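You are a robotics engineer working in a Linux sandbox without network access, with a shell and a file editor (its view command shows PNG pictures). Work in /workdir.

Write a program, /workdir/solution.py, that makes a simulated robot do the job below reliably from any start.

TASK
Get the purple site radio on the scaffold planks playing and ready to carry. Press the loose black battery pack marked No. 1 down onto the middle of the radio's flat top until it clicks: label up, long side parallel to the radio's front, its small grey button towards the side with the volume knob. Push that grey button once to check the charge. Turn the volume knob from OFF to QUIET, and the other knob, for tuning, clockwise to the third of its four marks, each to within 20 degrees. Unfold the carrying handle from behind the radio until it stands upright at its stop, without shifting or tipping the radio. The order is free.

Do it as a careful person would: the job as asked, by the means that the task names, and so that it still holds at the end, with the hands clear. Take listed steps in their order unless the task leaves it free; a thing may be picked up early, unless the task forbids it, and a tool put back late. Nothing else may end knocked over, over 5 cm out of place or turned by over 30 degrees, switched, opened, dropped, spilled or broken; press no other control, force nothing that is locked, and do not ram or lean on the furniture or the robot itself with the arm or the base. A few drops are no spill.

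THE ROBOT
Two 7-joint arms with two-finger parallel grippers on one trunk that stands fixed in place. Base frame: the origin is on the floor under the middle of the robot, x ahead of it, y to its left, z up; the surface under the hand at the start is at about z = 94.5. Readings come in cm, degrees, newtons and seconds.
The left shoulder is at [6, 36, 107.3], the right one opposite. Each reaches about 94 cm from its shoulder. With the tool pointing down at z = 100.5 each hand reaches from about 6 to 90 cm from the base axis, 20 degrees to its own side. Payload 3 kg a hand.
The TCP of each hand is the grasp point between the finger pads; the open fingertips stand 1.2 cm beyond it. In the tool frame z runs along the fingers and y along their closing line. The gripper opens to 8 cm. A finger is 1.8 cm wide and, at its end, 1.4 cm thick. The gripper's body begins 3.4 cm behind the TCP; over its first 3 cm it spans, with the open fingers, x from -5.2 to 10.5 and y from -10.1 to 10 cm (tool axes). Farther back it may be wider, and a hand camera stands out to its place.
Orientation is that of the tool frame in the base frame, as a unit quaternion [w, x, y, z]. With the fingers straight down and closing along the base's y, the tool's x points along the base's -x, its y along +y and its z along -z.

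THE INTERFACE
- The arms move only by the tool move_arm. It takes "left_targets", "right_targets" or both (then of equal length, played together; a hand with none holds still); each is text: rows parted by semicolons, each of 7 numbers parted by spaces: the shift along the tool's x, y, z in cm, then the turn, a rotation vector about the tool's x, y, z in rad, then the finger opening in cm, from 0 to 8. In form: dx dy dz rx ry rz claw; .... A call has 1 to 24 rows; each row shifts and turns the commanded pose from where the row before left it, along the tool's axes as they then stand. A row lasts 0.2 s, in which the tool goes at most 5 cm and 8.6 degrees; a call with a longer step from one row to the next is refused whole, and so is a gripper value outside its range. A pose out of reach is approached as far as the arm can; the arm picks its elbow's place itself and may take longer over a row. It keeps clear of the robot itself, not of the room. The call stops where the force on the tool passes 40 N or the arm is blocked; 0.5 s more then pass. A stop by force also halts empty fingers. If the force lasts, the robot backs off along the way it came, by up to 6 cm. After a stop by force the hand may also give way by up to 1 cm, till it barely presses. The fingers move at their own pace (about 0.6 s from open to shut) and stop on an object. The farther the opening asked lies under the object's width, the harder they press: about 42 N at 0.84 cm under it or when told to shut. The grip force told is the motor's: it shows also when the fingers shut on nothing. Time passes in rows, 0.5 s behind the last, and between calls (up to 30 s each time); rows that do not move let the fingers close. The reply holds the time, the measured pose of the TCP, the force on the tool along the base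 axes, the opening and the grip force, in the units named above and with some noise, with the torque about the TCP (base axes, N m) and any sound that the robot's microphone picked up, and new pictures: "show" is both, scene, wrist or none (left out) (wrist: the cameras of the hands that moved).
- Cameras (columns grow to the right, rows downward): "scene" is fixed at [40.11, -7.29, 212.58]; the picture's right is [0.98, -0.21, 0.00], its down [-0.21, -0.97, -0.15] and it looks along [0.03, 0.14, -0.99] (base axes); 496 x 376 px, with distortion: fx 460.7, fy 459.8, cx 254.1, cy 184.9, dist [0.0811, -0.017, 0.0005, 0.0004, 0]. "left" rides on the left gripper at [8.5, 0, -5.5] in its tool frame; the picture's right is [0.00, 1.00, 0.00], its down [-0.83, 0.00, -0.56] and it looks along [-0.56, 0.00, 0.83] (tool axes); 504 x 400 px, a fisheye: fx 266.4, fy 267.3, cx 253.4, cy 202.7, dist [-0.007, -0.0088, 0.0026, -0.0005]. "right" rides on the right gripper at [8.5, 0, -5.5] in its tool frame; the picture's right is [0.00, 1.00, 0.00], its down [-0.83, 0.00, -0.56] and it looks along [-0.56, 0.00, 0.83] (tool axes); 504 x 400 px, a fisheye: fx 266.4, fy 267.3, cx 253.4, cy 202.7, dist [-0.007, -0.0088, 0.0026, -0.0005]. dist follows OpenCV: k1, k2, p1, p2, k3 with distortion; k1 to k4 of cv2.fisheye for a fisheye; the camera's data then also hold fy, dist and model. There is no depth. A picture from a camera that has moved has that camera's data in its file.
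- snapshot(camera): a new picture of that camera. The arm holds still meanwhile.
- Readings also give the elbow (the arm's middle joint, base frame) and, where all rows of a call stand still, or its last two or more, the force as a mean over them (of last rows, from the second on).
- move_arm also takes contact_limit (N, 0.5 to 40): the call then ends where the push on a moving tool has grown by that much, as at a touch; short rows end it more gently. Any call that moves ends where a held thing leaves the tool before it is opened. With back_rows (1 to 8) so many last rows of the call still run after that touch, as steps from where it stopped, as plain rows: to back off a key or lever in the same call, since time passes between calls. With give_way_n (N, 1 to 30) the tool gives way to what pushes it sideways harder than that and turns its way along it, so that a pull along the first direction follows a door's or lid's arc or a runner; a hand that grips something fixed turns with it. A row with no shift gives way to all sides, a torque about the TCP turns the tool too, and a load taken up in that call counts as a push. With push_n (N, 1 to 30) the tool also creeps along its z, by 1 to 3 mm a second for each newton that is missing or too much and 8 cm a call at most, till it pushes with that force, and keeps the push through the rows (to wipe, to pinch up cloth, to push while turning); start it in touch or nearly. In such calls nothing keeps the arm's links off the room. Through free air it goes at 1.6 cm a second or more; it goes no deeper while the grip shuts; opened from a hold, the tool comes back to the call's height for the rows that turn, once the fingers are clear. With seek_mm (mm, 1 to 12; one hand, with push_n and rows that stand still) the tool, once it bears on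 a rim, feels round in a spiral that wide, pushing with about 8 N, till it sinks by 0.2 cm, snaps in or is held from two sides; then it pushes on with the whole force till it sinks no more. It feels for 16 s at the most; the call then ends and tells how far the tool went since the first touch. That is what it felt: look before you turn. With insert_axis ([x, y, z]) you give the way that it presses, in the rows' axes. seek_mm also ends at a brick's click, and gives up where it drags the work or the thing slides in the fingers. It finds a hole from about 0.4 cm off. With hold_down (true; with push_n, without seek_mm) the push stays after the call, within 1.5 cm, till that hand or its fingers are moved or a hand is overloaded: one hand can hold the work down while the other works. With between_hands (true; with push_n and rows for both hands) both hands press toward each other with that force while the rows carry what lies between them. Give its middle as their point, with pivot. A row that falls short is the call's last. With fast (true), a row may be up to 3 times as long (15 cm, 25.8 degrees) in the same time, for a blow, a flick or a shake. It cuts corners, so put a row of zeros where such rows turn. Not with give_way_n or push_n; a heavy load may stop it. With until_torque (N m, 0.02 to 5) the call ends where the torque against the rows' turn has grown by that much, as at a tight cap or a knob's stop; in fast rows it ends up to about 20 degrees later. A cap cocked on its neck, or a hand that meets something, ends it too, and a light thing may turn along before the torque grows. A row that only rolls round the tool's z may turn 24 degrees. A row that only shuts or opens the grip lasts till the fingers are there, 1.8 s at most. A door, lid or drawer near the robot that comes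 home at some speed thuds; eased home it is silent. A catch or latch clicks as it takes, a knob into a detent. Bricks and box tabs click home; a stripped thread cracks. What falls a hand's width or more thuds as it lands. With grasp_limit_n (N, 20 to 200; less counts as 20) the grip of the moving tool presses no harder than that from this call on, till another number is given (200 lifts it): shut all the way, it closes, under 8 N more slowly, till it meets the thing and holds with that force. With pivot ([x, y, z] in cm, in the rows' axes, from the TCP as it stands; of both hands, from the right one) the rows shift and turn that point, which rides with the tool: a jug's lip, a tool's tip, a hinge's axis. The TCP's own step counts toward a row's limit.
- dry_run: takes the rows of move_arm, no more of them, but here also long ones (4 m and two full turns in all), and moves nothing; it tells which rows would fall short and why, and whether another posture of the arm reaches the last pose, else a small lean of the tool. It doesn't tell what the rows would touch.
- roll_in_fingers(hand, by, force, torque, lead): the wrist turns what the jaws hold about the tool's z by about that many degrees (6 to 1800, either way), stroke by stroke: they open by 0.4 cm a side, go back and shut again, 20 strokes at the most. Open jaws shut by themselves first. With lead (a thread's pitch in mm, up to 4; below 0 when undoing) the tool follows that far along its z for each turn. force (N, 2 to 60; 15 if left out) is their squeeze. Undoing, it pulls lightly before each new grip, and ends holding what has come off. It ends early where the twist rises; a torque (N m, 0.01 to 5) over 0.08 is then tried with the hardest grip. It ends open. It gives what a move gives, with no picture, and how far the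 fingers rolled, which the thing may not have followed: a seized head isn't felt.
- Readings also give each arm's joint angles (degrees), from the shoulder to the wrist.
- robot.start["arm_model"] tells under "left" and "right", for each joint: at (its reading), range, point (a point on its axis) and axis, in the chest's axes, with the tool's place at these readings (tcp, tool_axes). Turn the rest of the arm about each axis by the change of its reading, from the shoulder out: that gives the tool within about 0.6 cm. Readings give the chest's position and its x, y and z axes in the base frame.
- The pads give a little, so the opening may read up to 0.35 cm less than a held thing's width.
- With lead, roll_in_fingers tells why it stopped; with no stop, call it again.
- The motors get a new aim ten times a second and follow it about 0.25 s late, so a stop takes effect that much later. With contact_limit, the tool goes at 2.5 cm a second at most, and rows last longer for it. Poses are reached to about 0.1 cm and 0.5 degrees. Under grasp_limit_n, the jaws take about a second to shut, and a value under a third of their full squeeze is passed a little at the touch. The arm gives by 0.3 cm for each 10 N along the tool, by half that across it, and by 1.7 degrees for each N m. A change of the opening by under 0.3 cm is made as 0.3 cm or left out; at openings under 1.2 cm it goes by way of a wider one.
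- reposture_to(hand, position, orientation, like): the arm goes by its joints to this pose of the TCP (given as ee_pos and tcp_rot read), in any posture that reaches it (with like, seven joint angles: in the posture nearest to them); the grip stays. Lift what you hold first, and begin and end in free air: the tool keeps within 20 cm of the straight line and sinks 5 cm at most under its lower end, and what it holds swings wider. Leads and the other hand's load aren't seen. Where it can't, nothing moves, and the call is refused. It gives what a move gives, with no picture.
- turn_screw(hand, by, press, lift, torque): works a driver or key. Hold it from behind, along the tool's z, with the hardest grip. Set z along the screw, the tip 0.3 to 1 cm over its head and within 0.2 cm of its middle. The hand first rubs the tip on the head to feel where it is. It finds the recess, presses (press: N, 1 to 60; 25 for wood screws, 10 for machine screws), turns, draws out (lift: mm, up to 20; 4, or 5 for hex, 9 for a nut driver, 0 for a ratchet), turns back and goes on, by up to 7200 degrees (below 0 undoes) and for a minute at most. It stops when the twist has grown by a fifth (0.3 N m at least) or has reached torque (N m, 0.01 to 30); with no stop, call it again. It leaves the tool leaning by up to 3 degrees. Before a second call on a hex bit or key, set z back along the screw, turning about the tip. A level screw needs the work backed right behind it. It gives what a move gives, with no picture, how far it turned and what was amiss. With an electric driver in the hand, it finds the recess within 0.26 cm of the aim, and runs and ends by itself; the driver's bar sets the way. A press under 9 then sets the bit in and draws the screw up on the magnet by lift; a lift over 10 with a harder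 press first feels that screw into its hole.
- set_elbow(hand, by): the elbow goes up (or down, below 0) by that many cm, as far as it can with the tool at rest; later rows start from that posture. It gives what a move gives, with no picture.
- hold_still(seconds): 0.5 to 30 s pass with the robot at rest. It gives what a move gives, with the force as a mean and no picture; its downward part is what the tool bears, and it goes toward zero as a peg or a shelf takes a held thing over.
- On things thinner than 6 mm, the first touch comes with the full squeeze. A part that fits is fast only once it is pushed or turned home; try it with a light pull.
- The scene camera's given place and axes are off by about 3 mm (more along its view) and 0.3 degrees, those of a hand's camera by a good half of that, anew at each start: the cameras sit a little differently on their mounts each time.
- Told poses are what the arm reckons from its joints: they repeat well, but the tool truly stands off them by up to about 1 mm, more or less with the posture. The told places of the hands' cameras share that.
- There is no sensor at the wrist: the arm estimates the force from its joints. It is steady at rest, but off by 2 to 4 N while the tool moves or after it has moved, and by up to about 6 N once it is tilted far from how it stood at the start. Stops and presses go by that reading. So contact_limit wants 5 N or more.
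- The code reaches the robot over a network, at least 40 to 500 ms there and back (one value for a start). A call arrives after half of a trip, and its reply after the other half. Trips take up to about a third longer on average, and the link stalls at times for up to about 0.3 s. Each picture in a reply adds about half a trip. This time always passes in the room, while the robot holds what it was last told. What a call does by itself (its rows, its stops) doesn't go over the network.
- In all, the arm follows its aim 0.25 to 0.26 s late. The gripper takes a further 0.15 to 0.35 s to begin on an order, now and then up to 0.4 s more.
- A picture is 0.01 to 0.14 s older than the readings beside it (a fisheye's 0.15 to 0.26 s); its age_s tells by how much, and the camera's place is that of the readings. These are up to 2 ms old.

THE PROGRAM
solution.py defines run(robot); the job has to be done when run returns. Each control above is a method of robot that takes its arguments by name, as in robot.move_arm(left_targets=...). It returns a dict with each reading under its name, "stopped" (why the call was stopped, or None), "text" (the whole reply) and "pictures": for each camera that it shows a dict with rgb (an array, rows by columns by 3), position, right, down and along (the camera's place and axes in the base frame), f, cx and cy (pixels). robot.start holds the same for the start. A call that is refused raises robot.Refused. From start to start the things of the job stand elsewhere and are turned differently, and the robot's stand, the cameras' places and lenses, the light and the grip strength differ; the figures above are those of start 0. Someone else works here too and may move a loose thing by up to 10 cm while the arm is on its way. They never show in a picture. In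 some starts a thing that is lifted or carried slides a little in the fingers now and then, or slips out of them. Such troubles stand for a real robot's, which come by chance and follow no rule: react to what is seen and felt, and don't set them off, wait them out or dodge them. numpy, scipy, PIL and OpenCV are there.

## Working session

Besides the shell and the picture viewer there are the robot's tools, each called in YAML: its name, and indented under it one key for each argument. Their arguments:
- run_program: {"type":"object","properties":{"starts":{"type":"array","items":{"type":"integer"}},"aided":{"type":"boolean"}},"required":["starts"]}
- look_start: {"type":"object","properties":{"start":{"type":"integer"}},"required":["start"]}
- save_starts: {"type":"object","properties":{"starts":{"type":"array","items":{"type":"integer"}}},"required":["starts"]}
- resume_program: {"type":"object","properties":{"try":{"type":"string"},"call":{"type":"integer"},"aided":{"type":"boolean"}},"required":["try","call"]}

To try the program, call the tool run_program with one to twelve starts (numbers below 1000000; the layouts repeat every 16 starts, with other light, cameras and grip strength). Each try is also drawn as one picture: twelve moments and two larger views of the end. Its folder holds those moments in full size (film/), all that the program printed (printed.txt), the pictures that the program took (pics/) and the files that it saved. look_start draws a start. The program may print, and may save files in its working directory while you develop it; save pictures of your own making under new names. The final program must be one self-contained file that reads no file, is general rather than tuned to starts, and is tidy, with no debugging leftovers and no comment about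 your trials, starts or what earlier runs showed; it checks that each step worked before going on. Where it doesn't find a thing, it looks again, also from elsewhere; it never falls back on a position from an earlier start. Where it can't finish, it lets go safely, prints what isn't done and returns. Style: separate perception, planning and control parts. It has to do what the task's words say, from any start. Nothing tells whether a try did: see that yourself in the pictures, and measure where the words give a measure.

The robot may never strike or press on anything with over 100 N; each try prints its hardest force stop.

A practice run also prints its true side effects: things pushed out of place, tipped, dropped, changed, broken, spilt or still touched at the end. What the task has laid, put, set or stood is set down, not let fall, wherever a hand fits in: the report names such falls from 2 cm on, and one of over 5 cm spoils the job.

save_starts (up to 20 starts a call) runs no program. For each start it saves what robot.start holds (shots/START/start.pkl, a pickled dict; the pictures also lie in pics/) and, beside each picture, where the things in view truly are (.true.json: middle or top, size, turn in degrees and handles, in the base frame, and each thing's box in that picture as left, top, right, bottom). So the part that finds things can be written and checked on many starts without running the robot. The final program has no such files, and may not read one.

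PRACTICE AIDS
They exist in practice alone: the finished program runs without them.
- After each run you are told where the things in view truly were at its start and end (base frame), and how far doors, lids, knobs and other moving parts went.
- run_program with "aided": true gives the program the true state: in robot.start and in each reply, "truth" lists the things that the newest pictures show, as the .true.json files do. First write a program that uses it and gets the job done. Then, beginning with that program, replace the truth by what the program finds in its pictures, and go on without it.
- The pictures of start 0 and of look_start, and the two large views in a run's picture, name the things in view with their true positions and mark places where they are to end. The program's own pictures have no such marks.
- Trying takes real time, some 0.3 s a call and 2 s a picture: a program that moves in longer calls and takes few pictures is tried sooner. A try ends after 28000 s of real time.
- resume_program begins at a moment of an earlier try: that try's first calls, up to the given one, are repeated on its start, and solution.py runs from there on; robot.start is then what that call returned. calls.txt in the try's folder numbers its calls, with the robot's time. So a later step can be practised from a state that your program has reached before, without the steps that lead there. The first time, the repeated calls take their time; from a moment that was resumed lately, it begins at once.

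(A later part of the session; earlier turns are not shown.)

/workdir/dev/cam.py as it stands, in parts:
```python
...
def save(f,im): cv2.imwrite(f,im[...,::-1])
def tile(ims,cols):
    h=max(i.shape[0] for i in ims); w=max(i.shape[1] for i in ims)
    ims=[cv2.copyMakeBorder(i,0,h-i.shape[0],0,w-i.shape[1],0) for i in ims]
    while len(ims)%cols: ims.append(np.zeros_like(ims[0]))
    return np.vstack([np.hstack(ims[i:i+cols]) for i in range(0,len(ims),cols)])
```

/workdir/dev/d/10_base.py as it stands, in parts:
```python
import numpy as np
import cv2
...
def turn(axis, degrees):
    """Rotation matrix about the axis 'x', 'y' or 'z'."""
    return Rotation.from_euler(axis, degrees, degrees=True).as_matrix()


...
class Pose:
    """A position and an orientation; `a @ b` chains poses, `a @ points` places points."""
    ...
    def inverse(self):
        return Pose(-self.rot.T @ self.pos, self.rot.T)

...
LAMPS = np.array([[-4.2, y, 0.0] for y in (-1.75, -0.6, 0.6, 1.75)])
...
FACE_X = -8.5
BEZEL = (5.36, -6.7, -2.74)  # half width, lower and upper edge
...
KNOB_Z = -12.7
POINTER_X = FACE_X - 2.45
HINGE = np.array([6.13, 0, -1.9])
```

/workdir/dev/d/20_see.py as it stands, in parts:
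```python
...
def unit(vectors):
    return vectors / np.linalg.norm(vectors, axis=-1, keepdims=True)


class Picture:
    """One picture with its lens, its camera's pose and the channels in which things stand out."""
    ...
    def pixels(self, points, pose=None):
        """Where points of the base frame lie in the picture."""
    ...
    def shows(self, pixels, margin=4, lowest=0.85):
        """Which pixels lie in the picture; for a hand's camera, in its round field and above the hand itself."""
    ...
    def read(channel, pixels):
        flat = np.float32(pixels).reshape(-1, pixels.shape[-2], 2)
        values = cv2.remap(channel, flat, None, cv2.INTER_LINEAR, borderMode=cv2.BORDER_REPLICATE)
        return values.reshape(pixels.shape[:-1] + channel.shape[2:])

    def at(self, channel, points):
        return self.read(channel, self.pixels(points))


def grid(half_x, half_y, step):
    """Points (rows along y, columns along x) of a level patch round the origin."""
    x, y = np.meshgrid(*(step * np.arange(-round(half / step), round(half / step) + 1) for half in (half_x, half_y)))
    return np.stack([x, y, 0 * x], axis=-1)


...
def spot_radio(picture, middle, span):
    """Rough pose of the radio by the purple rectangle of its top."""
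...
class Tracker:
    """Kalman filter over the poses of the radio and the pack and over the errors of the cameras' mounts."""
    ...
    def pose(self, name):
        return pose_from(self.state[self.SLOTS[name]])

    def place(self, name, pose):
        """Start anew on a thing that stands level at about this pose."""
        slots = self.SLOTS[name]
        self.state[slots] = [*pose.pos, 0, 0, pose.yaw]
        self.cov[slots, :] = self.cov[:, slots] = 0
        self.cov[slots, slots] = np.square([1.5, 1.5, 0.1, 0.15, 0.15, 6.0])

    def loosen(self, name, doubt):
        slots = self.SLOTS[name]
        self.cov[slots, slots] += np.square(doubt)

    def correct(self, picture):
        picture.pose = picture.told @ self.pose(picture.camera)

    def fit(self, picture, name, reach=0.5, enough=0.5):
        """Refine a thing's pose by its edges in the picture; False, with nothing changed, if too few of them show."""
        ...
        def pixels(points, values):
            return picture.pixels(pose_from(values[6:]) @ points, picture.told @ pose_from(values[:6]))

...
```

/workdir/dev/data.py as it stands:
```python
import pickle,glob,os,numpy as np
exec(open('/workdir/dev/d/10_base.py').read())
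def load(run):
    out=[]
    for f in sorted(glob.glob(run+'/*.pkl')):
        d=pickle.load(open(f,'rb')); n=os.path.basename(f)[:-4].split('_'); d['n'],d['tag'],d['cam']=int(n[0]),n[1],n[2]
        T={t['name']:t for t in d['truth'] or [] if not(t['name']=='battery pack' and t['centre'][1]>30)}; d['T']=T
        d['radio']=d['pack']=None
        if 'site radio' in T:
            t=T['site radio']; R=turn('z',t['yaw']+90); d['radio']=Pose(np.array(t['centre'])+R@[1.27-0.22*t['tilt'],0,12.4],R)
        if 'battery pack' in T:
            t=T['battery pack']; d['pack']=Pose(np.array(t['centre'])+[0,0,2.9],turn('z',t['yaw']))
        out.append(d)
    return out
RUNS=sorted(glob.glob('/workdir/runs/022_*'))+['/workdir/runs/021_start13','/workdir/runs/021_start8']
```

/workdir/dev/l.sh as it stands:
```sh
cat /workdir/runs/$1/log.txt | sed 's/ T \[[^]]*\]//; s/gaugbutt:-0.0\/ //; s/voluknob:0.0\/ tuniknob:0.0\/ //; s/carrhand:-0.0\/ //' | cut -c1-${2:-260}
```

```bash
cd /workdir/dev; cat >> d/10_base.py <<'EOF'
HANDLE_TUBES = (((3.0, 8.5), (8.5, 8.5), 0.75), ((9.5, 8.15), (14.5, 5.3), 0.75), ((15.5, 4.0), (15.5, 0.0), 1.45))
EOF
cat > d/25_read.py <<'EOF'


def lamps_lit(picture, pack):
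    """Whether the pack's gauge glows green."""
    red, green, blue = picture.at(picture.logs, pack @ (grid(0.6, 2.2, 0.1) + LAMPS)).reshape(-1, 3).T
    return np.percentile(green - np.maximum(red, blue), 75)


def display_lit(picture, radio):
    """Whether the radio's display shows bright figures."""
    half, low, high = BEZEL
    patch = grid((high - low) / 2 - 0.6, half - 0.6, 0.1) @ turn("y", 90) + [FACE_X, 0, (low + high) / 2]
    return np.percentile(picture.at(picture.grey, radio @ patch), 90)


def pointer_angle(picture, radio, knob_y):
    """Angle of a knob's white pointer, clockwise from upright, or None if it does not show."""
    angles = np.arange(-180, 180, 2)
    patch = grid(0.45, 0.5, 0.05) + [0.75, 0, 0]
    best = (0.0, None)
    for angle in angles:
        points = patch @ (turn("x", angle) @ turn("y", -90)).T + [POINTER_X, knob_y, KNOB_Z]
        light = picture.at(picture.light, radio @ points)
        stripes = light[6:-6] - np.maximum(light[:-12], light[12:])
        best = max(best, (stripes.mean(axis=1).max(), angle))
    return best


def handle_angle(picture, radio):
    """Angle of the carrying handle above its folded place, by the outline of its tubes, or None if it does not show."""
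    eye = radio.inverse() @ picture.pose.pos
    angles, scores = np.arange(-10, 101), []
    for angle in angles:
        outward, steps = turn("y", -angle) @ X, []
        for (near, far, radius), side in itertools.product(HANDLE_TUBES, (1, -1)):
            axis = np.linspace(*(HINGE + r * outward + side * y * Y for r, y in (near, far)), 12)
            across = unit(np.cross(axis[-1] - axis[0], eye - axis))
            for rim in (radius, -radius):
                inner, outer = (picture.pixels(radio @ (axis + across * rim * k)) for k in (0.8, 1.2))
                step = (picture.read(picture.logs, inner) - picture.read(picture.logs, outer))
                steps.append(np.minimum(np.abs(step).max(axis=1), 0.25) * picture.shows(outer))
        scores.append(np.mean(steps))
    scores = np.array(scores)
    best = scores.argmax()
    return angles[best], scores[best], scores[np.abs(angles - angles[best]) > 8].max()
EOF
sed -i 's/^import numpy as np/import itertools\n\nimport numpy as np/; s/^LAMPS = .*/LAMPS = np.array([-4.2, 0.0, 0.0])/' d/10_base.py
cat > t17.py <<'EOF'
from data import *; import cam,time,sys
exec(open('d/20_see.py').read()); exec(open('d/25_read.py').read())
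np.set_printoptions(precision=2,suppress=True,linewidth=220)
ims=[]
for r in RUNS:
    D=load(r); K=Tracker(); line=r[-6:]; n=0
    for d in D:
        pic=Picture(d['cam'],d['pic']); tag=d['tag']
        if tag=='top':
            if n==0: K.place('radio',d['radio'])
            n+=1; K.fit(pic,'radio')
        if tag=='packhigh':
            if n==2: K.place('pack',d['pack'])
            n+=1; K.fit(pic,'pack')
        K.correct(pic); R=K.pose('radio')
        if tag in('seated','lit'): line+=' L%.2f'%lamps_lit(pic,d['pack'] or pk); pk=d['pack']
        if tag=='front':
            K.loosen('radio',[.05,.05,.02,.1,.1,.1]); ok=K.fit(pic,'radio',0.6); R=K.pose('radio')
            line+=' | q%.2f D%.1f'%(K.quality,display_lit(pic,R))+' %.2f/%d'%pointer_angle(pic,R,5)+' %.2f/%d'%pointer_angle(pic,R,-5)
        if tag=='knob': line+=' | k'+' %.2f/%d'%pointer_angle(pic,R,5 if d['st'][d['cam']+'_ee_pos'][1]>R.pos[1] else -5)
        if tag=='handle0' and '\n' not in line: line+='\n      '
        if tag in('handle0','handlehalf','handleup','handleup2'):
            K.loosen('radio',[.3,.1,.05,.1,1,.5]); ok=K.fit(pic,'radio',0.8,0.35); R=K.pose('radio')
            t=d['T'].get('radio carrying handle',{}).get('now')
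            a=handle_angle(pic,R); line+=f' | {tag[6:]} q{K.quality:.2f} {t}>'+'%d %.3f %.3f'%a
            if r in RUNS[:2]:
                im=np.ascontiguousarray(cam.gam(d['pic']['rgb'],0.7)); im=cv2.resize(im,None,fx=1.4,fy=1.4); eye=R.inverse()@pic.pose.pos; o=turn('y',-t)@X
                for (near,far,rad),side in itertools.product(HANDLE_TUBES,(1,-1)):
                    ax=np.linspace(*(HINGE+q*o+side*y*Y for q,y in(near,far)),12); ac=unit(np.cross(ax[-1]-ax[0],eye-ax))
                    for p in pic.pixels(R@np.r_[ax+ac*rad,ax-ac*rad]): cv2.circle(im,tuple(np.round((p+.5)*1.4-.5).astype(int)),1,(0,255,0),-1)
                for p,m in zip(K.dbg[0],K.dbg[4]): cv2.circle(im,tuple(np.round((p+.5)*1.4-.5).astype(int)),1,(255,255,0) if abs(m)<1.2 else (255,0,0),-1)
                if tag!='handle0' or not ims or len(ims)==4: ims.append(im)
    print(line)
cam.save('/tmp/a.png',cam.tile([ims[i] for i in (0,1,3,5,6,7)],3))
EOF
python t17.py
```

```text
Traceback (most recent call last):
  File "/workdir/dev/t17.py", line 20, in <module>
    if tag=='knob': line+=' | k'+' %.2f/%d'%pointer_angle(pic,R,5 if d['st'][d['cam']+'_ee_pos'][1]>R.pos[1] else -5)
                                                                     ~~~~~~~^^^^^^^^^^^^^^^^^^^^
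KeyError: 'right_ee_pos'
```

View /tmp/a.png

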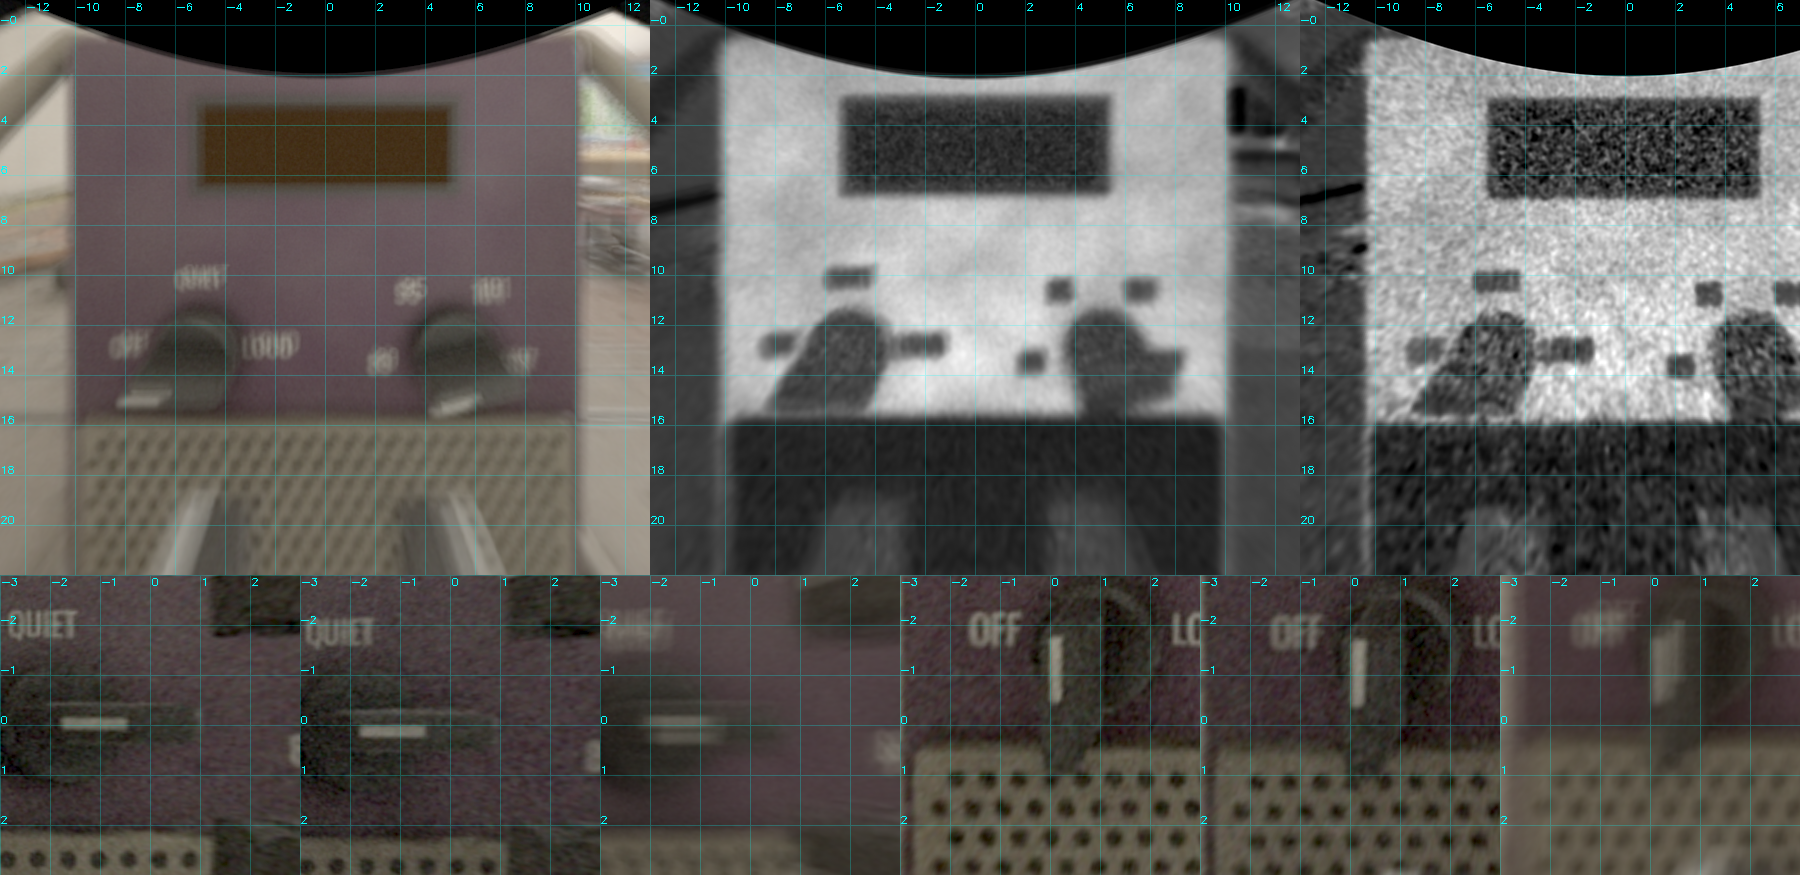

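```bash
cd /workdir/dev; sed -i "s/5 if d\['st'\]\[d\['cam'\]+'_ee_pos'\]\[1\]>R.pos\[1\] else -5/5 if pic.pose.pos[1]-8.5>R.pos[1] else -5/" t17.py; python t17.py
```

```text
art100 L-0.01 L0.69 | q0.95 D0.2 1.03/-90 1.06/-108 | k 0.85/-90 | q0.92 D5.6 1.05/-2 1.12/-104 | k 0.99/-106 | q0.92 D5.9 1.13/-2 1.07/32
       | 0 q0.57 -0.0>0 0.197 0.134 | 0 q0.44 0.1>1 0.150 0.110 | half q0.39 78.6>72 0.196 0.164 | up q0.36 90.0>91 0.230 0.165 | up2 q0.52 90.0>90 0.208 0.157
art102 L-0.02 L0.73 | q0.93 D0.3 1.02/-90 0.97/-108 | k 0.86/-90 | q0.88 D6.3 1.06/2 1.05/-108 | k 0.97/-106 | q0.86 D6.5 1.08/2 0.98/34
       | 0 q0.65 -0.0>0 0.194 0.147 | 0 q0.38 0.1>2 0.158 0.120 | half q0.32 79.0>77 0.193 0.159 | up q0.40 90.0>94 0.215 0.169 | up2 q0.48 90.0>91 0.209 0.149
art103 L-0.13 L0.49 | q0.94 D0.2 1.09/-92 1.12/-102 | k 0.88/-92 | q0.94 D5.0 1.19/2 1.17/-108 | k 0.95/-106 | q0.92 D5.2 1.23/4 1.18/36
       | 0 q0.61 -0.0>0 0.197 0.144 | 0 q0.47 0.0>2 0.143 0.122 | half q0.33 78.6>76 0.193 0.172 | up q0.33 90.0>97 0.187 0.169 | up2 q0.41 90.0>86 0.181 0.162
art105
art106 L-0.04 L0.70
art107 L-0.07 L0.55 | q0.98 D0.2 1.16/-90 1.23/-106 | k 0.85/-88 | q0.98 D4.8 1.24/-4 1.25/-104 | k 0.91/-108 | q0.97 D4.8 1.32/0 1.24/36
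       | 0 q0.47 -0.0>-4 0.186 0.158 | 0 q0.45 0.1>-3 0.133 0.116 | half q0.42 78.6>80 0.193 0.168 | up q0.34 90.0>92 0.205 0.169 | up2 q0.44 90.0>90 0.204 0.169
art108
art110 L-0.08 L0.71 | q0.99 D0.3 0.96/-88 1.08/-104 | k 0.90/-92 | q0.99 D4.4 1.14/0 1.07/-106 | k 0.83/-104 | q0.99 D4.7 1.10/0 1.01/40
       | 0 q0.55 -0.0>0 0.208 0.138 | 0 q0.39 0.0>2 0.145 0.102 | half q0.34 78.9>76 0.195 0.176 | up q0.31 90.0>98 0.187 0.162 | up2 q0.39 90.0>92 0.182 0.167
tart96 L-0.04 L0.61 | q0.96 D0.2 1.13/-90 1.13/-104 | k 0.95/-90 | q0.99 D5.3 1.11/-2 1.13/-106 | k 0.89/-104 | q0.97 D5.6 1.20/4 1.18/34
       | 0 q0.50 -0.0>0 0.203 0.139 | 0 q0.40 0.0>2 0.143 0.105 | half q0.32 78.7>75 0.215 0.172 | up q0.38 90.0>95 0.207 0.152 | up2 q0.39 90.0>93 0.184 0.159
tart97 L-0.06 L0.66 | q0.98 D0.2 1.07/-90 1.09/-104 | k 0.79/-90 | q0.98 D5.9 1.19/2 1.13/-106 | k 0.89/-102 | q0.99 D6.0 1.18/4 1.01/34
       | 0 q0.59 -0.0>0 0.202 0.138 | 0 q0.49 0.1>2 0.146 0.109 | half q0.29 78.8>77 0.199 0.170 | up q0.38 90.0>96 0.202 0.155 | up2 q0.36 90.0>93 0.185 0.152
tart98
tart99 L-0.02 L0.65 | q1.00 D0.2 1.12/-90 1.09/-106 | k 1.14/-86
tart13 L-0.01 L0.63 | q0.96 D0.3 0.97/-88 0.96/-106 | k 0.93/-88 | q0.91 D4.9 1.13/-2 1.09/-106 | k 1.10/-106 | q0.91 D4.5 1.10/0 1.09/36
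       | 0 q0.57 -0.0>0 0.190 0.138 | 0 q0.45 0.0>2 0.137 0.111 | up q0.33 90.0>98 0.187 0.164 | up2 q0.38 90.0>85 0.191 0.175
start8 L-0.04 L0.62 | q0.96 D0.2 0.96/-90 1.11/-102 | k 0.82/-88 | q0.96 D5.2 1.22/0 1.12/-102 | k 1.03/-104 | q0.90 D5.9 1.19/0 1.15/34
       | 0 q0.57 -0.0>0 0.204 0.145 | 0 q0.34 0.1>1 0.156 0.104 | up q0.36 90.0>91 0.205 0.170 | up2 q0.45 90.0>91 0.220 0.152
```

View /tmp/a.png

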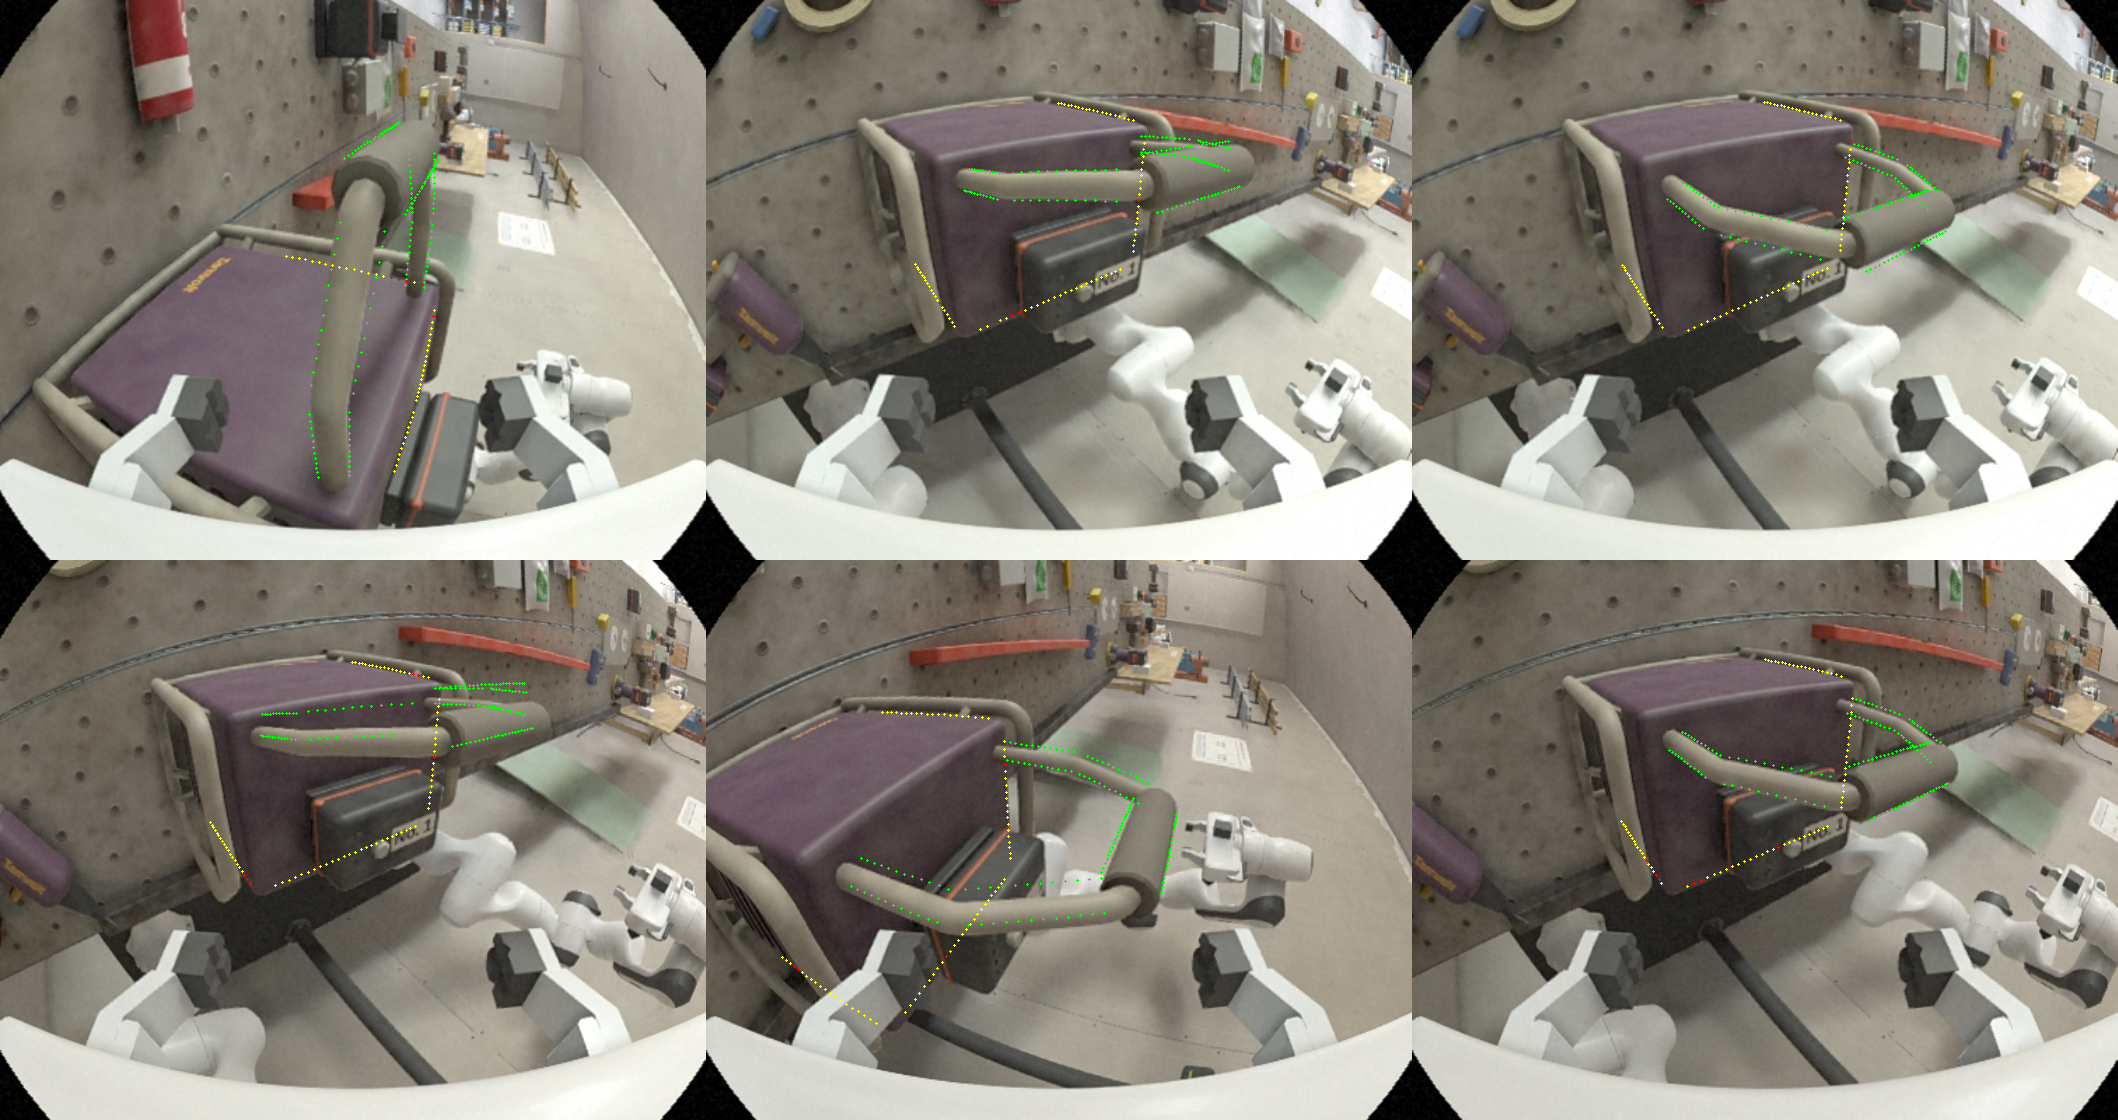

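```bash
cd /workdir/dev; cat > t18.py <<'EOF'
from data import *; import cam,time,sys
exec(open('d/20_see.py').read())
from scipy.optimize import minimize
np.set_printoptions(precision=2,suppress=True,linewidth=220)
V=[]
for r in RUNS:
    D=load(r); K=Tracker(); n=0
    for d in D:
        pic=Picture(d['cam'],d['pic']); tag=d['tag']
        if tag=='top':
            if n==0: K.place('radio',d['radio'])
            n+=1; K.fit(pic,'radio')
        K.correct(pic); R=K.pose('radio')
        t=d['T'].get('radio carrying handle',{}).get('now')
        if tag in('handle0','handlehalf','handleup','handleup2','top') and t is not None and not(tag=='handle0' and 0<abs(t)):
            if t>20: piv=np.array([1.7,0,-26.2]); T=R@Pose(piv,turn('y',-1.05))@Pose(-piv)
            else: T=R
            V.append((tag,pic,T,t,R))
def score(pic,radio,angle,g,w=0.12):
    hx,hz,y1,r1,r2,y2,ra,rg,rgr=g; H=np.array([hx,0,hz])
    eye=radio.inverse()@pic.pose.pos; o=turn('y',-angle)@X; S=[]
    A,B=np.array([r1,y1]),np.array([r2,y2])
    for (near,far,rad),side in itertools.product((((3,y1),(r1-.4,y1),ra),(A+.1*(B-A),A+.8*(B-A),ra),((rgr,4),(rgr,0),rg)),(1,-1)):
        ax=np.linspace(*(H+q*o+side*y*Y for q,y in(near,far)),12); ac=unit(np.cross(ax[-1]-ax[0],eye-ax))
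        for s in(1,-1):
            i,u=(pic.pixels(radio@(ax+ac*s*(rad+k))) for k in(-w,w))
            S.append(np.minimum(np.abs(pic.read(pic.logs,i)-pic.read(pic.logs,u)).max(1),.25)*pic.shows(u))
    return np.mean(S)
g=np.array([6.13,-1.9,8.5,8.9,15.5,4.6,0.62,1.35,15.5])
sub=V[::2]
for w in(0.15,0.07):
    f=lambda g:-np.mean([score(p,T,t,g,w) for _,p,T,t,_ in sub])
    r=minimize(f,g,method='Powell',options=dict(maxfev=260,direc=np.eye(9)*0.08,xtol=0.05)); print(f(g),r.fun,r.x); g=r.x
pickle.dump((V,g),open('/tmp/hv.pkl','wb'))
EOF
time python t18.py
```

```text
-0.18482046 -0.20519158 [ 6.23 -1.99  8.56  9.02 15.93  4.71  0.71  1.38 15.52]
-0.15690991 -0.15840803 [ 6.21 -2.05  8.6   9.09 15.9   4.82  0.72  1.37 15.58]
real	0m36.332s
user	0m32.688s
sys	0m1.802s
```

```bash
cd /workdir/dev; python - <<'EOF'
s=open('d/10_base.py').read()
s=s[:s.index('HINGE =')]+'''HINGE = np.array([6.2, 0, -2.0])
HANDLE_TUBES = (((3.0, 8.6), (8.6, 8.6), 0.72), ((9.8, 8.2), (14.5, 5.55), 0.72), ((15.55, 4.0), (15.55, 0.0), 1.37))
'''
open('d/10_base.py','w').write(s)
s=open('d/25_read.py').read()
s=s[:s.index('def handle_angle')]+'''def handle_angle(picture, radio):
    """Angle of the carrying handle above its folded place, by the outline of its tubes, or None if it does not show."""
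    eye = radio.inverse() @ picture.pose.pos
    angles = np.arange(-5, 101)
    outward = np.array([turn("y", -angle) @ X for angle in angles])[:, None]
    scores = np.zeros((7, len(angles)))
    for (near, far, radius), side in itertools.product(HANDLE_TUBES, (1, -1)):
        reach, y = np.linspace(near, far, 12).T[..., None]
        axis = HINGE + reach * outward + side * y * Y
        across = unit(np.cross(axis[:, -1:] - axis[:, :1], eye - axis))
        for row, shift in enumerate(np.linspace(-0.9, 0.3, len(scores))):
            for rim in (1, -1):
                inner, outer = (picture.pixels(radio @ (axis + shift * X + across * rim * (radius + k))) for k in (-0.15, 0.15))
                steps = np.abs(picture.read(picture.logs, inner) - picture.read(picture.logs, outer)).max(axis=-1)
                scores[row] += np.mean(np.minimum(steps, 0.25) * picture.shows(outer), axis=1) / 12
    shift=scores.max(1).argmax(); scores = scores.max(axis=0)
    best = scores.argmax()
    return angles[best], scores[best], scores[np.abs(angles - angles[best]) > 8].max(), shift
'''
open('d/25_read.py','w').write(s)
EOF
cat > t19.py <<'EOF'
from data import *; import cam,time,sys
exec(open('d/20_see.py').read()); exec(open('d/25_read.py').read())
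V,g=pickle.load(open('/tmp/hv.pkl','rb'))
for tag in('handle0','handlehalf','handleup','handleup2'):
    print(tag,' '.join('%.0f>%d(%.2f/%.2f,%d)'%(t,*handle_angle(p,R)) for tg,p,T,t,R in V if tg==tag))
for r in RUNS:
    D=load(r); line=r[-6:]
    for d in D:
        if d['cam']=='scene' and d['tag'] in('start','end'):
            pic=Picture('scene',d['pic']); K=Tracker(); s,p=spot_radio(pic,[55,5],40); K.place('radio',p); ok=K.fit(pic,'radio',1.2,0.3)
            line+=' %s %.2f q%.2f '%(d['tag'],s,K.quality)+'%d(%.2f/%.2f,%d)'%handle_angle(pic,K.pose('radio'))
    print(line)
EOF
python t19.py
```

```text
handle0 -0>1(0.20/0.13,4) -0>1(0.20/0.13,6) -0>0(0.19/0.13,5) 0>0(0.16/0.11,3) -0>0(0.20/0.14,5) -0>0(0.21/0.13,6) 0>1(0.16/0.10,4) -0>1(0.20/0.13,6) 0>1(0.16/0.11,4) -0>0(0.21/0.13,6) -0>0(0.20/0.13,4) 0>0(0.15/0.10,5) -0>0(0.20/0.14,6)
handlehalf 79>80(0.21/0.18,3) 79>80(0.19/0.15,3) 79>80(0.21/0.16,3) 79>80(0.21/0.17,3) 79>80(0.21/0.17,3) 79>80(0.20/0.17,3) 79>80(0.20/0.17,3)
handleup 90>92(0.21/0.16,3) 90>91(0.22/0.17,3) 90>91(0.21/0.17,2) 90>91(0.23/0.17,2) 90>91(0.23/0.17,2) 90>91(0.22/0.17,2) 90>91(0.22/0.16,2) 90>91(0.20/0.17,2) 90>90(0.23/0.17,2)
handleup2 90>92(0.22/0.16,3) 90>91(0.23/0.14,3) 90>91(0.19/0.17,2) 90>92(0.22/0.17,3) 90>92(0.22/0.16,3) 90>92(0.21/0.15,3) 90>92(0.22/0.15,3) 90>92(0.21/0.17,3) 90>91(0.22/0.15,3)
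art100 start 0.85 q0.94 2(0.17/0.15,3) end 0.56 q0.72 91(0.16/0.13,4)
art102 start 0.85 q0.97 13(0.16/0.14,2) end 0.60 q0.55 87(0.15/0.14,6)
art103 start 0.86 q0.98 7(0.17/0.15,1) end 0.55 q0.78 90(0.18/0.10,2)
art105 start 0.85 q0.99 -2(0.17/0.16,5)
art106 start 0.75 q1.00 -1(0.14/0.13,5)
art107 start 0.86 q0.86 3(0.19/0.14,2) end 0.57 q0.48 87(0.15/0.13,6)
art108 start 0.85 q0.96 9(0.17/0.17,3)
art110 start 0.70 q0.94 2(0.17/0.13,4) end 0.50 q0.93 93(0.14/0.13,6)
tart96 start 0.85 q0.88 0(0.19/0.13,3) end 0.52 q0.72 92(0.17/0.12,5)
tart97 start 0.85 q0.87 1(0.19/0.14,3) end 0.60 q0.49 88(0.18/0.12,6)
tart98 start 0.86 q1.00 3(0.20/0.15,3)
tart99 start 0.74 q1.00 -2(0.17/0.14,5)
tart13 start 0.71 q0.85 66(0.14/0.14,6) end 0.50 q0.67 91(0.15/0.14,3)
start8 start 0.73 q1.00 1(0.13/0.13,4) end 0.56 q0.96 100(0.12/0.12,6)
```

```bash
cd /workdir; for s in 96 97 100 102 103 107 110; do echo == $s; sh dev/l.sh 022_start$s 400 > /tmp/l.txt; grep "'contact_limit': 5" /tmp/l.txt | sed 's/ q \[[^]]*\]//' | cut -c1-200; sed -n '/handle0b/,/handleup /p' /tmp/l.txt | grep -o 'F \[[^]]*\]' | tr -d '\n' | tr -d ' '; echo; grep -E "snap.*(held|carry|gripped|hover)" /tmp/l.txt | grep -o 'battpack.*' | tr '\n' ' '; echo; grep -B1 -E "snap.*(held|carry|gripped|hover)" /tmp/l.txt | grep -o '> [0-9.]* \[[^]]*\]' | tr '\n' ' '; echo;  done
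```

```text
== 96
l 16 {'contact_limit': 5} > 125.3 [53.19, 12.94, 128.29] F [-0.5, 0.4, 1.9] w 0.0 stopped in row 12 (left hand): the force on the tool changed by as muc ['heard: click']
F[-3.4,-1.0,1.1]F[-2.7,2.2,-3.3]F[-0.3,3.1,-2.9]F[-0.3,2.9,-1.6]F[2.3,-0.4,0.5]F[3.3,1.7,1.1]F[1.1,3.0,0.0]F[2.0,0.1,0.2]F[2.8,-2.3,3.1]F[0.5,-0.8,0.4]F[-3.0,0.8,1.2]F[-2.4,0.9,2.2]F[2.0,-0.9,3.1]F[3.8,0.3,2.2]F[3.1,0.3,2.0]F[4.5,-2.4,3.4]F[4.7,-2.3,3.3]F[8.4,-0.7,1.6]F[8.2,-1.0,1.9]F[-1.6,-0.2,4.9]
battpack:[53.2, -14.9, 101.4]0.0/0 battpack:[53.9, 6.1, 126.7]0.0/0 battpack:[53.9, 6.0, 123.6]0.0/0 battpack:[53.2, 11.0, 125.6]-90.0/0 
> 57.7 [53.19, -14.9, 102.58] > 63.4 [53.93, 6.13, 127.91] > 89.3 [53.9, 6.0, 124.81] > 95.8 [53.14, 10.99, 126.79] 
== 97
l 15 {'contact_limit': 5} > 128.3 [51.36, 17.98, 128.4] F [-1.2, -0.1, 3.2] w 0.0 stopped in row 11 (left hand): the force on the tool changed by as muc ['heard: click']
F[-3.6,-0.5,-2.9]F[-0.8,0.9,-4.7]F[0.8,2.2,-6.0]F[1.1,3.3,-4.4]F[6.0,2.8,-0.6]F[2.9,0.5,-1.6]F[1.7,0.4,-3.5]F[3.1,1.2,-2.4]F[2.8,-0.2,-3.8]F[-2.0,-2.2,-1.2]F[-0.7,1.5,-0.2]F[-1.1,0.3,0.5]F[2.0,1.4,-1.3]F[2.6,0.4,-1.1]F[2.5,0.4,-1.4]F[4.3,-0.5,-3.5]F[3.8,-0.4,-3.1]F[7.8,1.4,-2.7]F[8.6,0.9,-2.5]F[-2.3,-1.4,1.1]
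battpack:[48.1, -9.8, 101.3]0.0/0 battpack:[51.9, 11.0, 126.8]0.0/0 battpack:[51.9, 10.8, 123.6]0.0/0 battpack:[51.4, 15.9, 125.7]-90.0/0 
> 58.7 [48.17, -9.79, 102.59] > 64.8 [52.02, 11.06, 127.94] > 92.5 [51.98, 10.85, 124.84] > 99.1 [51.37, 15.89, 126.92] 
== 100
l 16 {'contact_limit': 5} > 116.8 [55.46, 2.96, 128.31] F [0.1, 0.2, 2.4] w 0.03 stopped in row 12 (left hand): the force on the tool changed by as muc ['heard: click']
F[1.8,1.1,-2.8]F[3.1,2.9,-5.3]F[2.5,2.9,-5.2]F[7.3,1.4,-2.1]F[7.1,2.0,-0.5]F[6.6,3.2,-0.6]F[7.5,3.4,-3.0]F[6.2,3.0,-2.2]F[6.5,1.7,-0.9]F[3.0,0.7,1.2]F[3.8,0.3,-0.1]F[2.5,2.2,0.2]F[6.9,0.2,-1.5]F[6.5,0.4,-0.2]F[6.1,1.0,0.3]F[6.9,-0.3,0.3]F[6.7,-0.1,0.4]F[13.8,0.0,3.0]F[13.7,-0.3,3.2]F[4.4,0.1,-1.4]
battpack:[53.0, -24.8, 101.4]0.0/0 battpack:[55.9, -4.0, 126.8]0.0/0 battpack:[56.1, -4.0, 123.6]0.0/0 battpack:[55.4, 0.9, 125.6]-90.0/0 
> 55.2 [53.13, -24.8, 102.54] > 60.8 [55.93, -4.0, 127.98] > 85.2 [56.11, -4.05, 124.8] > 91.3 [55.32, 0.88, 126.78] 
== 102
l 15 {'contact_limit': 5} > 123.6 [50.18, 9.71, 128.33] F [-1.3, -0.6, 2.4] w 0.03 stopped in row 12 (left hand): the force on the tool changed by as muc ['heard: click']
F[-2.7,-1.1,-5.3]F[-1.9,0.1,-6.5]F[-1.5,1.8,-6.9]F[2.5,1.0,-3.4]F[5.2,1.0,-2.8]F[4.8,1.6,-2.9]F[3.4,2.7,-4.0]F[2.8,1.1,-4.7]F[3.2,-1.1,-2.6]F[-1.9,-1.8,-1.4]F[-0.1,-0.1,0.1]F[-0.7,-0.7,-0.3]F[1.8,-2.8,0.5]F[3.1,-2.5,-0.3]F[2.3,-2.3,0.0]F[4.2,-2.3,-1.1]F[3.8,-2.0,-1.1]F[8.3,-0.6,-0.3]F[8.9,-1.1,-0.5]F[0.9,-1.5,-1.1]
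battpack:[52.7, -18.6, 101.4]0.0/0 battpack:[50.2, 2.7, 126.7]-4.0/0 battpack:[50.5, 2.6, 123.6]-4.0/0 battpack:[50.1, 7.7, 125.6]-94.0/0 
> 57.6 [52.67, -18.63, 102.6] > 63.2 [50.21, 2.74, 127.86] > 87.8 [50.53, 2.61, 124.9] > 94.0 [50.12, 7.6, 126.84] 
== 103
l 15 {'contact_limit': 5} > 125.7 [55.46, 15.44, 128.43] F [-0.8, -0.3, 4.3] w 0.02 stopped in row 10 (left hand): the force on the tool changed by as muc ['heard: click']
F[-1.6,-1.5,-1.8]F[-2.2,1.9,-2.8]F[-0.4,3.5,-2.8]F[1.2,2.1,-2.3]F[-1.0,2.4,-1.0]F[3.1,0.5,0.0]F[1.6,-1.4,-2.2]F[1.2,-2.4,0.5]F[1.2,0.7,2.2]F[-3.2,-0.8,1.5]F[-0.4,0.0,0.3]F[-0.5,-0.2,-0.1]F[1.3,-0.7,-0.5]F[2.1,-0.1,2.1]F[1.6,0.0,1.9]F[2.6,-0.6,-1.4]F[2.5,-0.3,0.5]F[7.7,-0.8,1.1]F[7.0,-0.5,1.1]F[-1.9,-0.8,1.3]
battpack:[48.2, -12.4, 101.4]0.0/0 battpack:[56.2, 8.4, 126.7]0.0/0 battpack:[56.2, 8.4, 123.6]0.0/0 battpack:[55.5, 13.5, 125.7]-90.0/0 
> 58.4 [48.11, -12.41, 102.56] > 64.1 [56.15, 8.47, 127.94] > 90.3 [56.34, 8.33, 124.86] > 96.7 [55.41, 13.3, 126.96] 
== 107
l 15 {'contact_limit': 5} > 105.6 [55.27, 14.5, 128.45] F [-1.7, 0.1, 0.5] w 0.0 stopped in row 10 (left hand): the force on the tool changed by as muc ['heard: click']
F[-2.8,1.5,-2.0]F[-2.2,2.9,-5.4]F[-1.3,3.8,-5.3]F[2.2,4.8,-5.4]F[4.4,4.0,-1.9]F[6.0,2.7,-1.0]F[3.2,1.3,-2.6]F[3.8,2.9,-2.1]F[3.9,1.0,-2.3]F[-1.0,1.2,1.1]F[-0.8,0.9,-0.7]F[-1.9,1.0,0.6]F[3.8,0.6,2.0]F[0.9,1.5,2.0]F[1.3,1.5,1.7]F[3.6,0.5,1.2]F[3.1,0.5,1.1]F[10.1,0.3,2.2]F[10.2,0.4,2.2]F[-0.4,-1.2,0.5]
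battpack:[48.0, -18.0, 101.4]0.0/0 battpack:[56.0, 7.7, 126.8]0.0/0 battpack:[56.2, 7.5, 123.6]0.0/0 battpack:[55.5, 12.6, 125.6]-90.0/0 
> 38.9 [48.04, -18.06, 102.51] > 45.1 [56.07, 7.69, 127.96] > 70.8 [56.06, 7.48, 124.8] > 77.2 [55.43, 12.59, 126.81] 
== 110
l 16 {'contact_limit': 5} > 99.3 [55.54, 11.0, 128.42] F [1.4, 0.1, 1.0] w 0.0 stopped in row 10 (left hand): the force on the tool changed by as muc ['heard: click']
F[1.0,-1.7,-3.4]F[-0.3,-1.0,-5.0]F[2.7,-0.5,-5.9]F[2.4,-0.7,-5.2]F[6.8,1.1,-2.7]F[4.5,-0.5,-3.4]F[4.4,0.0,-5.8]F[6.4,-1.3,-4.0]F[4.6,-2.3,-1.4]F[1.3,-2.5,-1.6]F[0.2,-2.5,-1.8]F[1.1,-3.2,-2.3]F[4.8,-1.4,-3.8]F[6.1,-1.6,-0.6]F[5.6,-1.7,-0.4]F[8.1,-3.5,-4.2]F[8.1,-3.5,-4.0]F[11.3,-3.2,-1.8]F[11.4,-3.3,-1.9]F[2.3,-4.1,-1.6]
battpack:[48.0, -17.9, 101.4]0.0/0 battpack:[56.2, 4.2, 126.7]0.0/0 battpack:[56.0, 4.1, 123.6]0.0/0 battpack:[55.5, 8.9, 125.7]-90.0/0 
> 36.0 [48.09, -18.0, 102.56] > 41.7 [56.33, 4.16, 127.84] > 67.6 [55.94, 4.17, 124.82] > 73.7 [55.52, 8.99, 126.85] 
```

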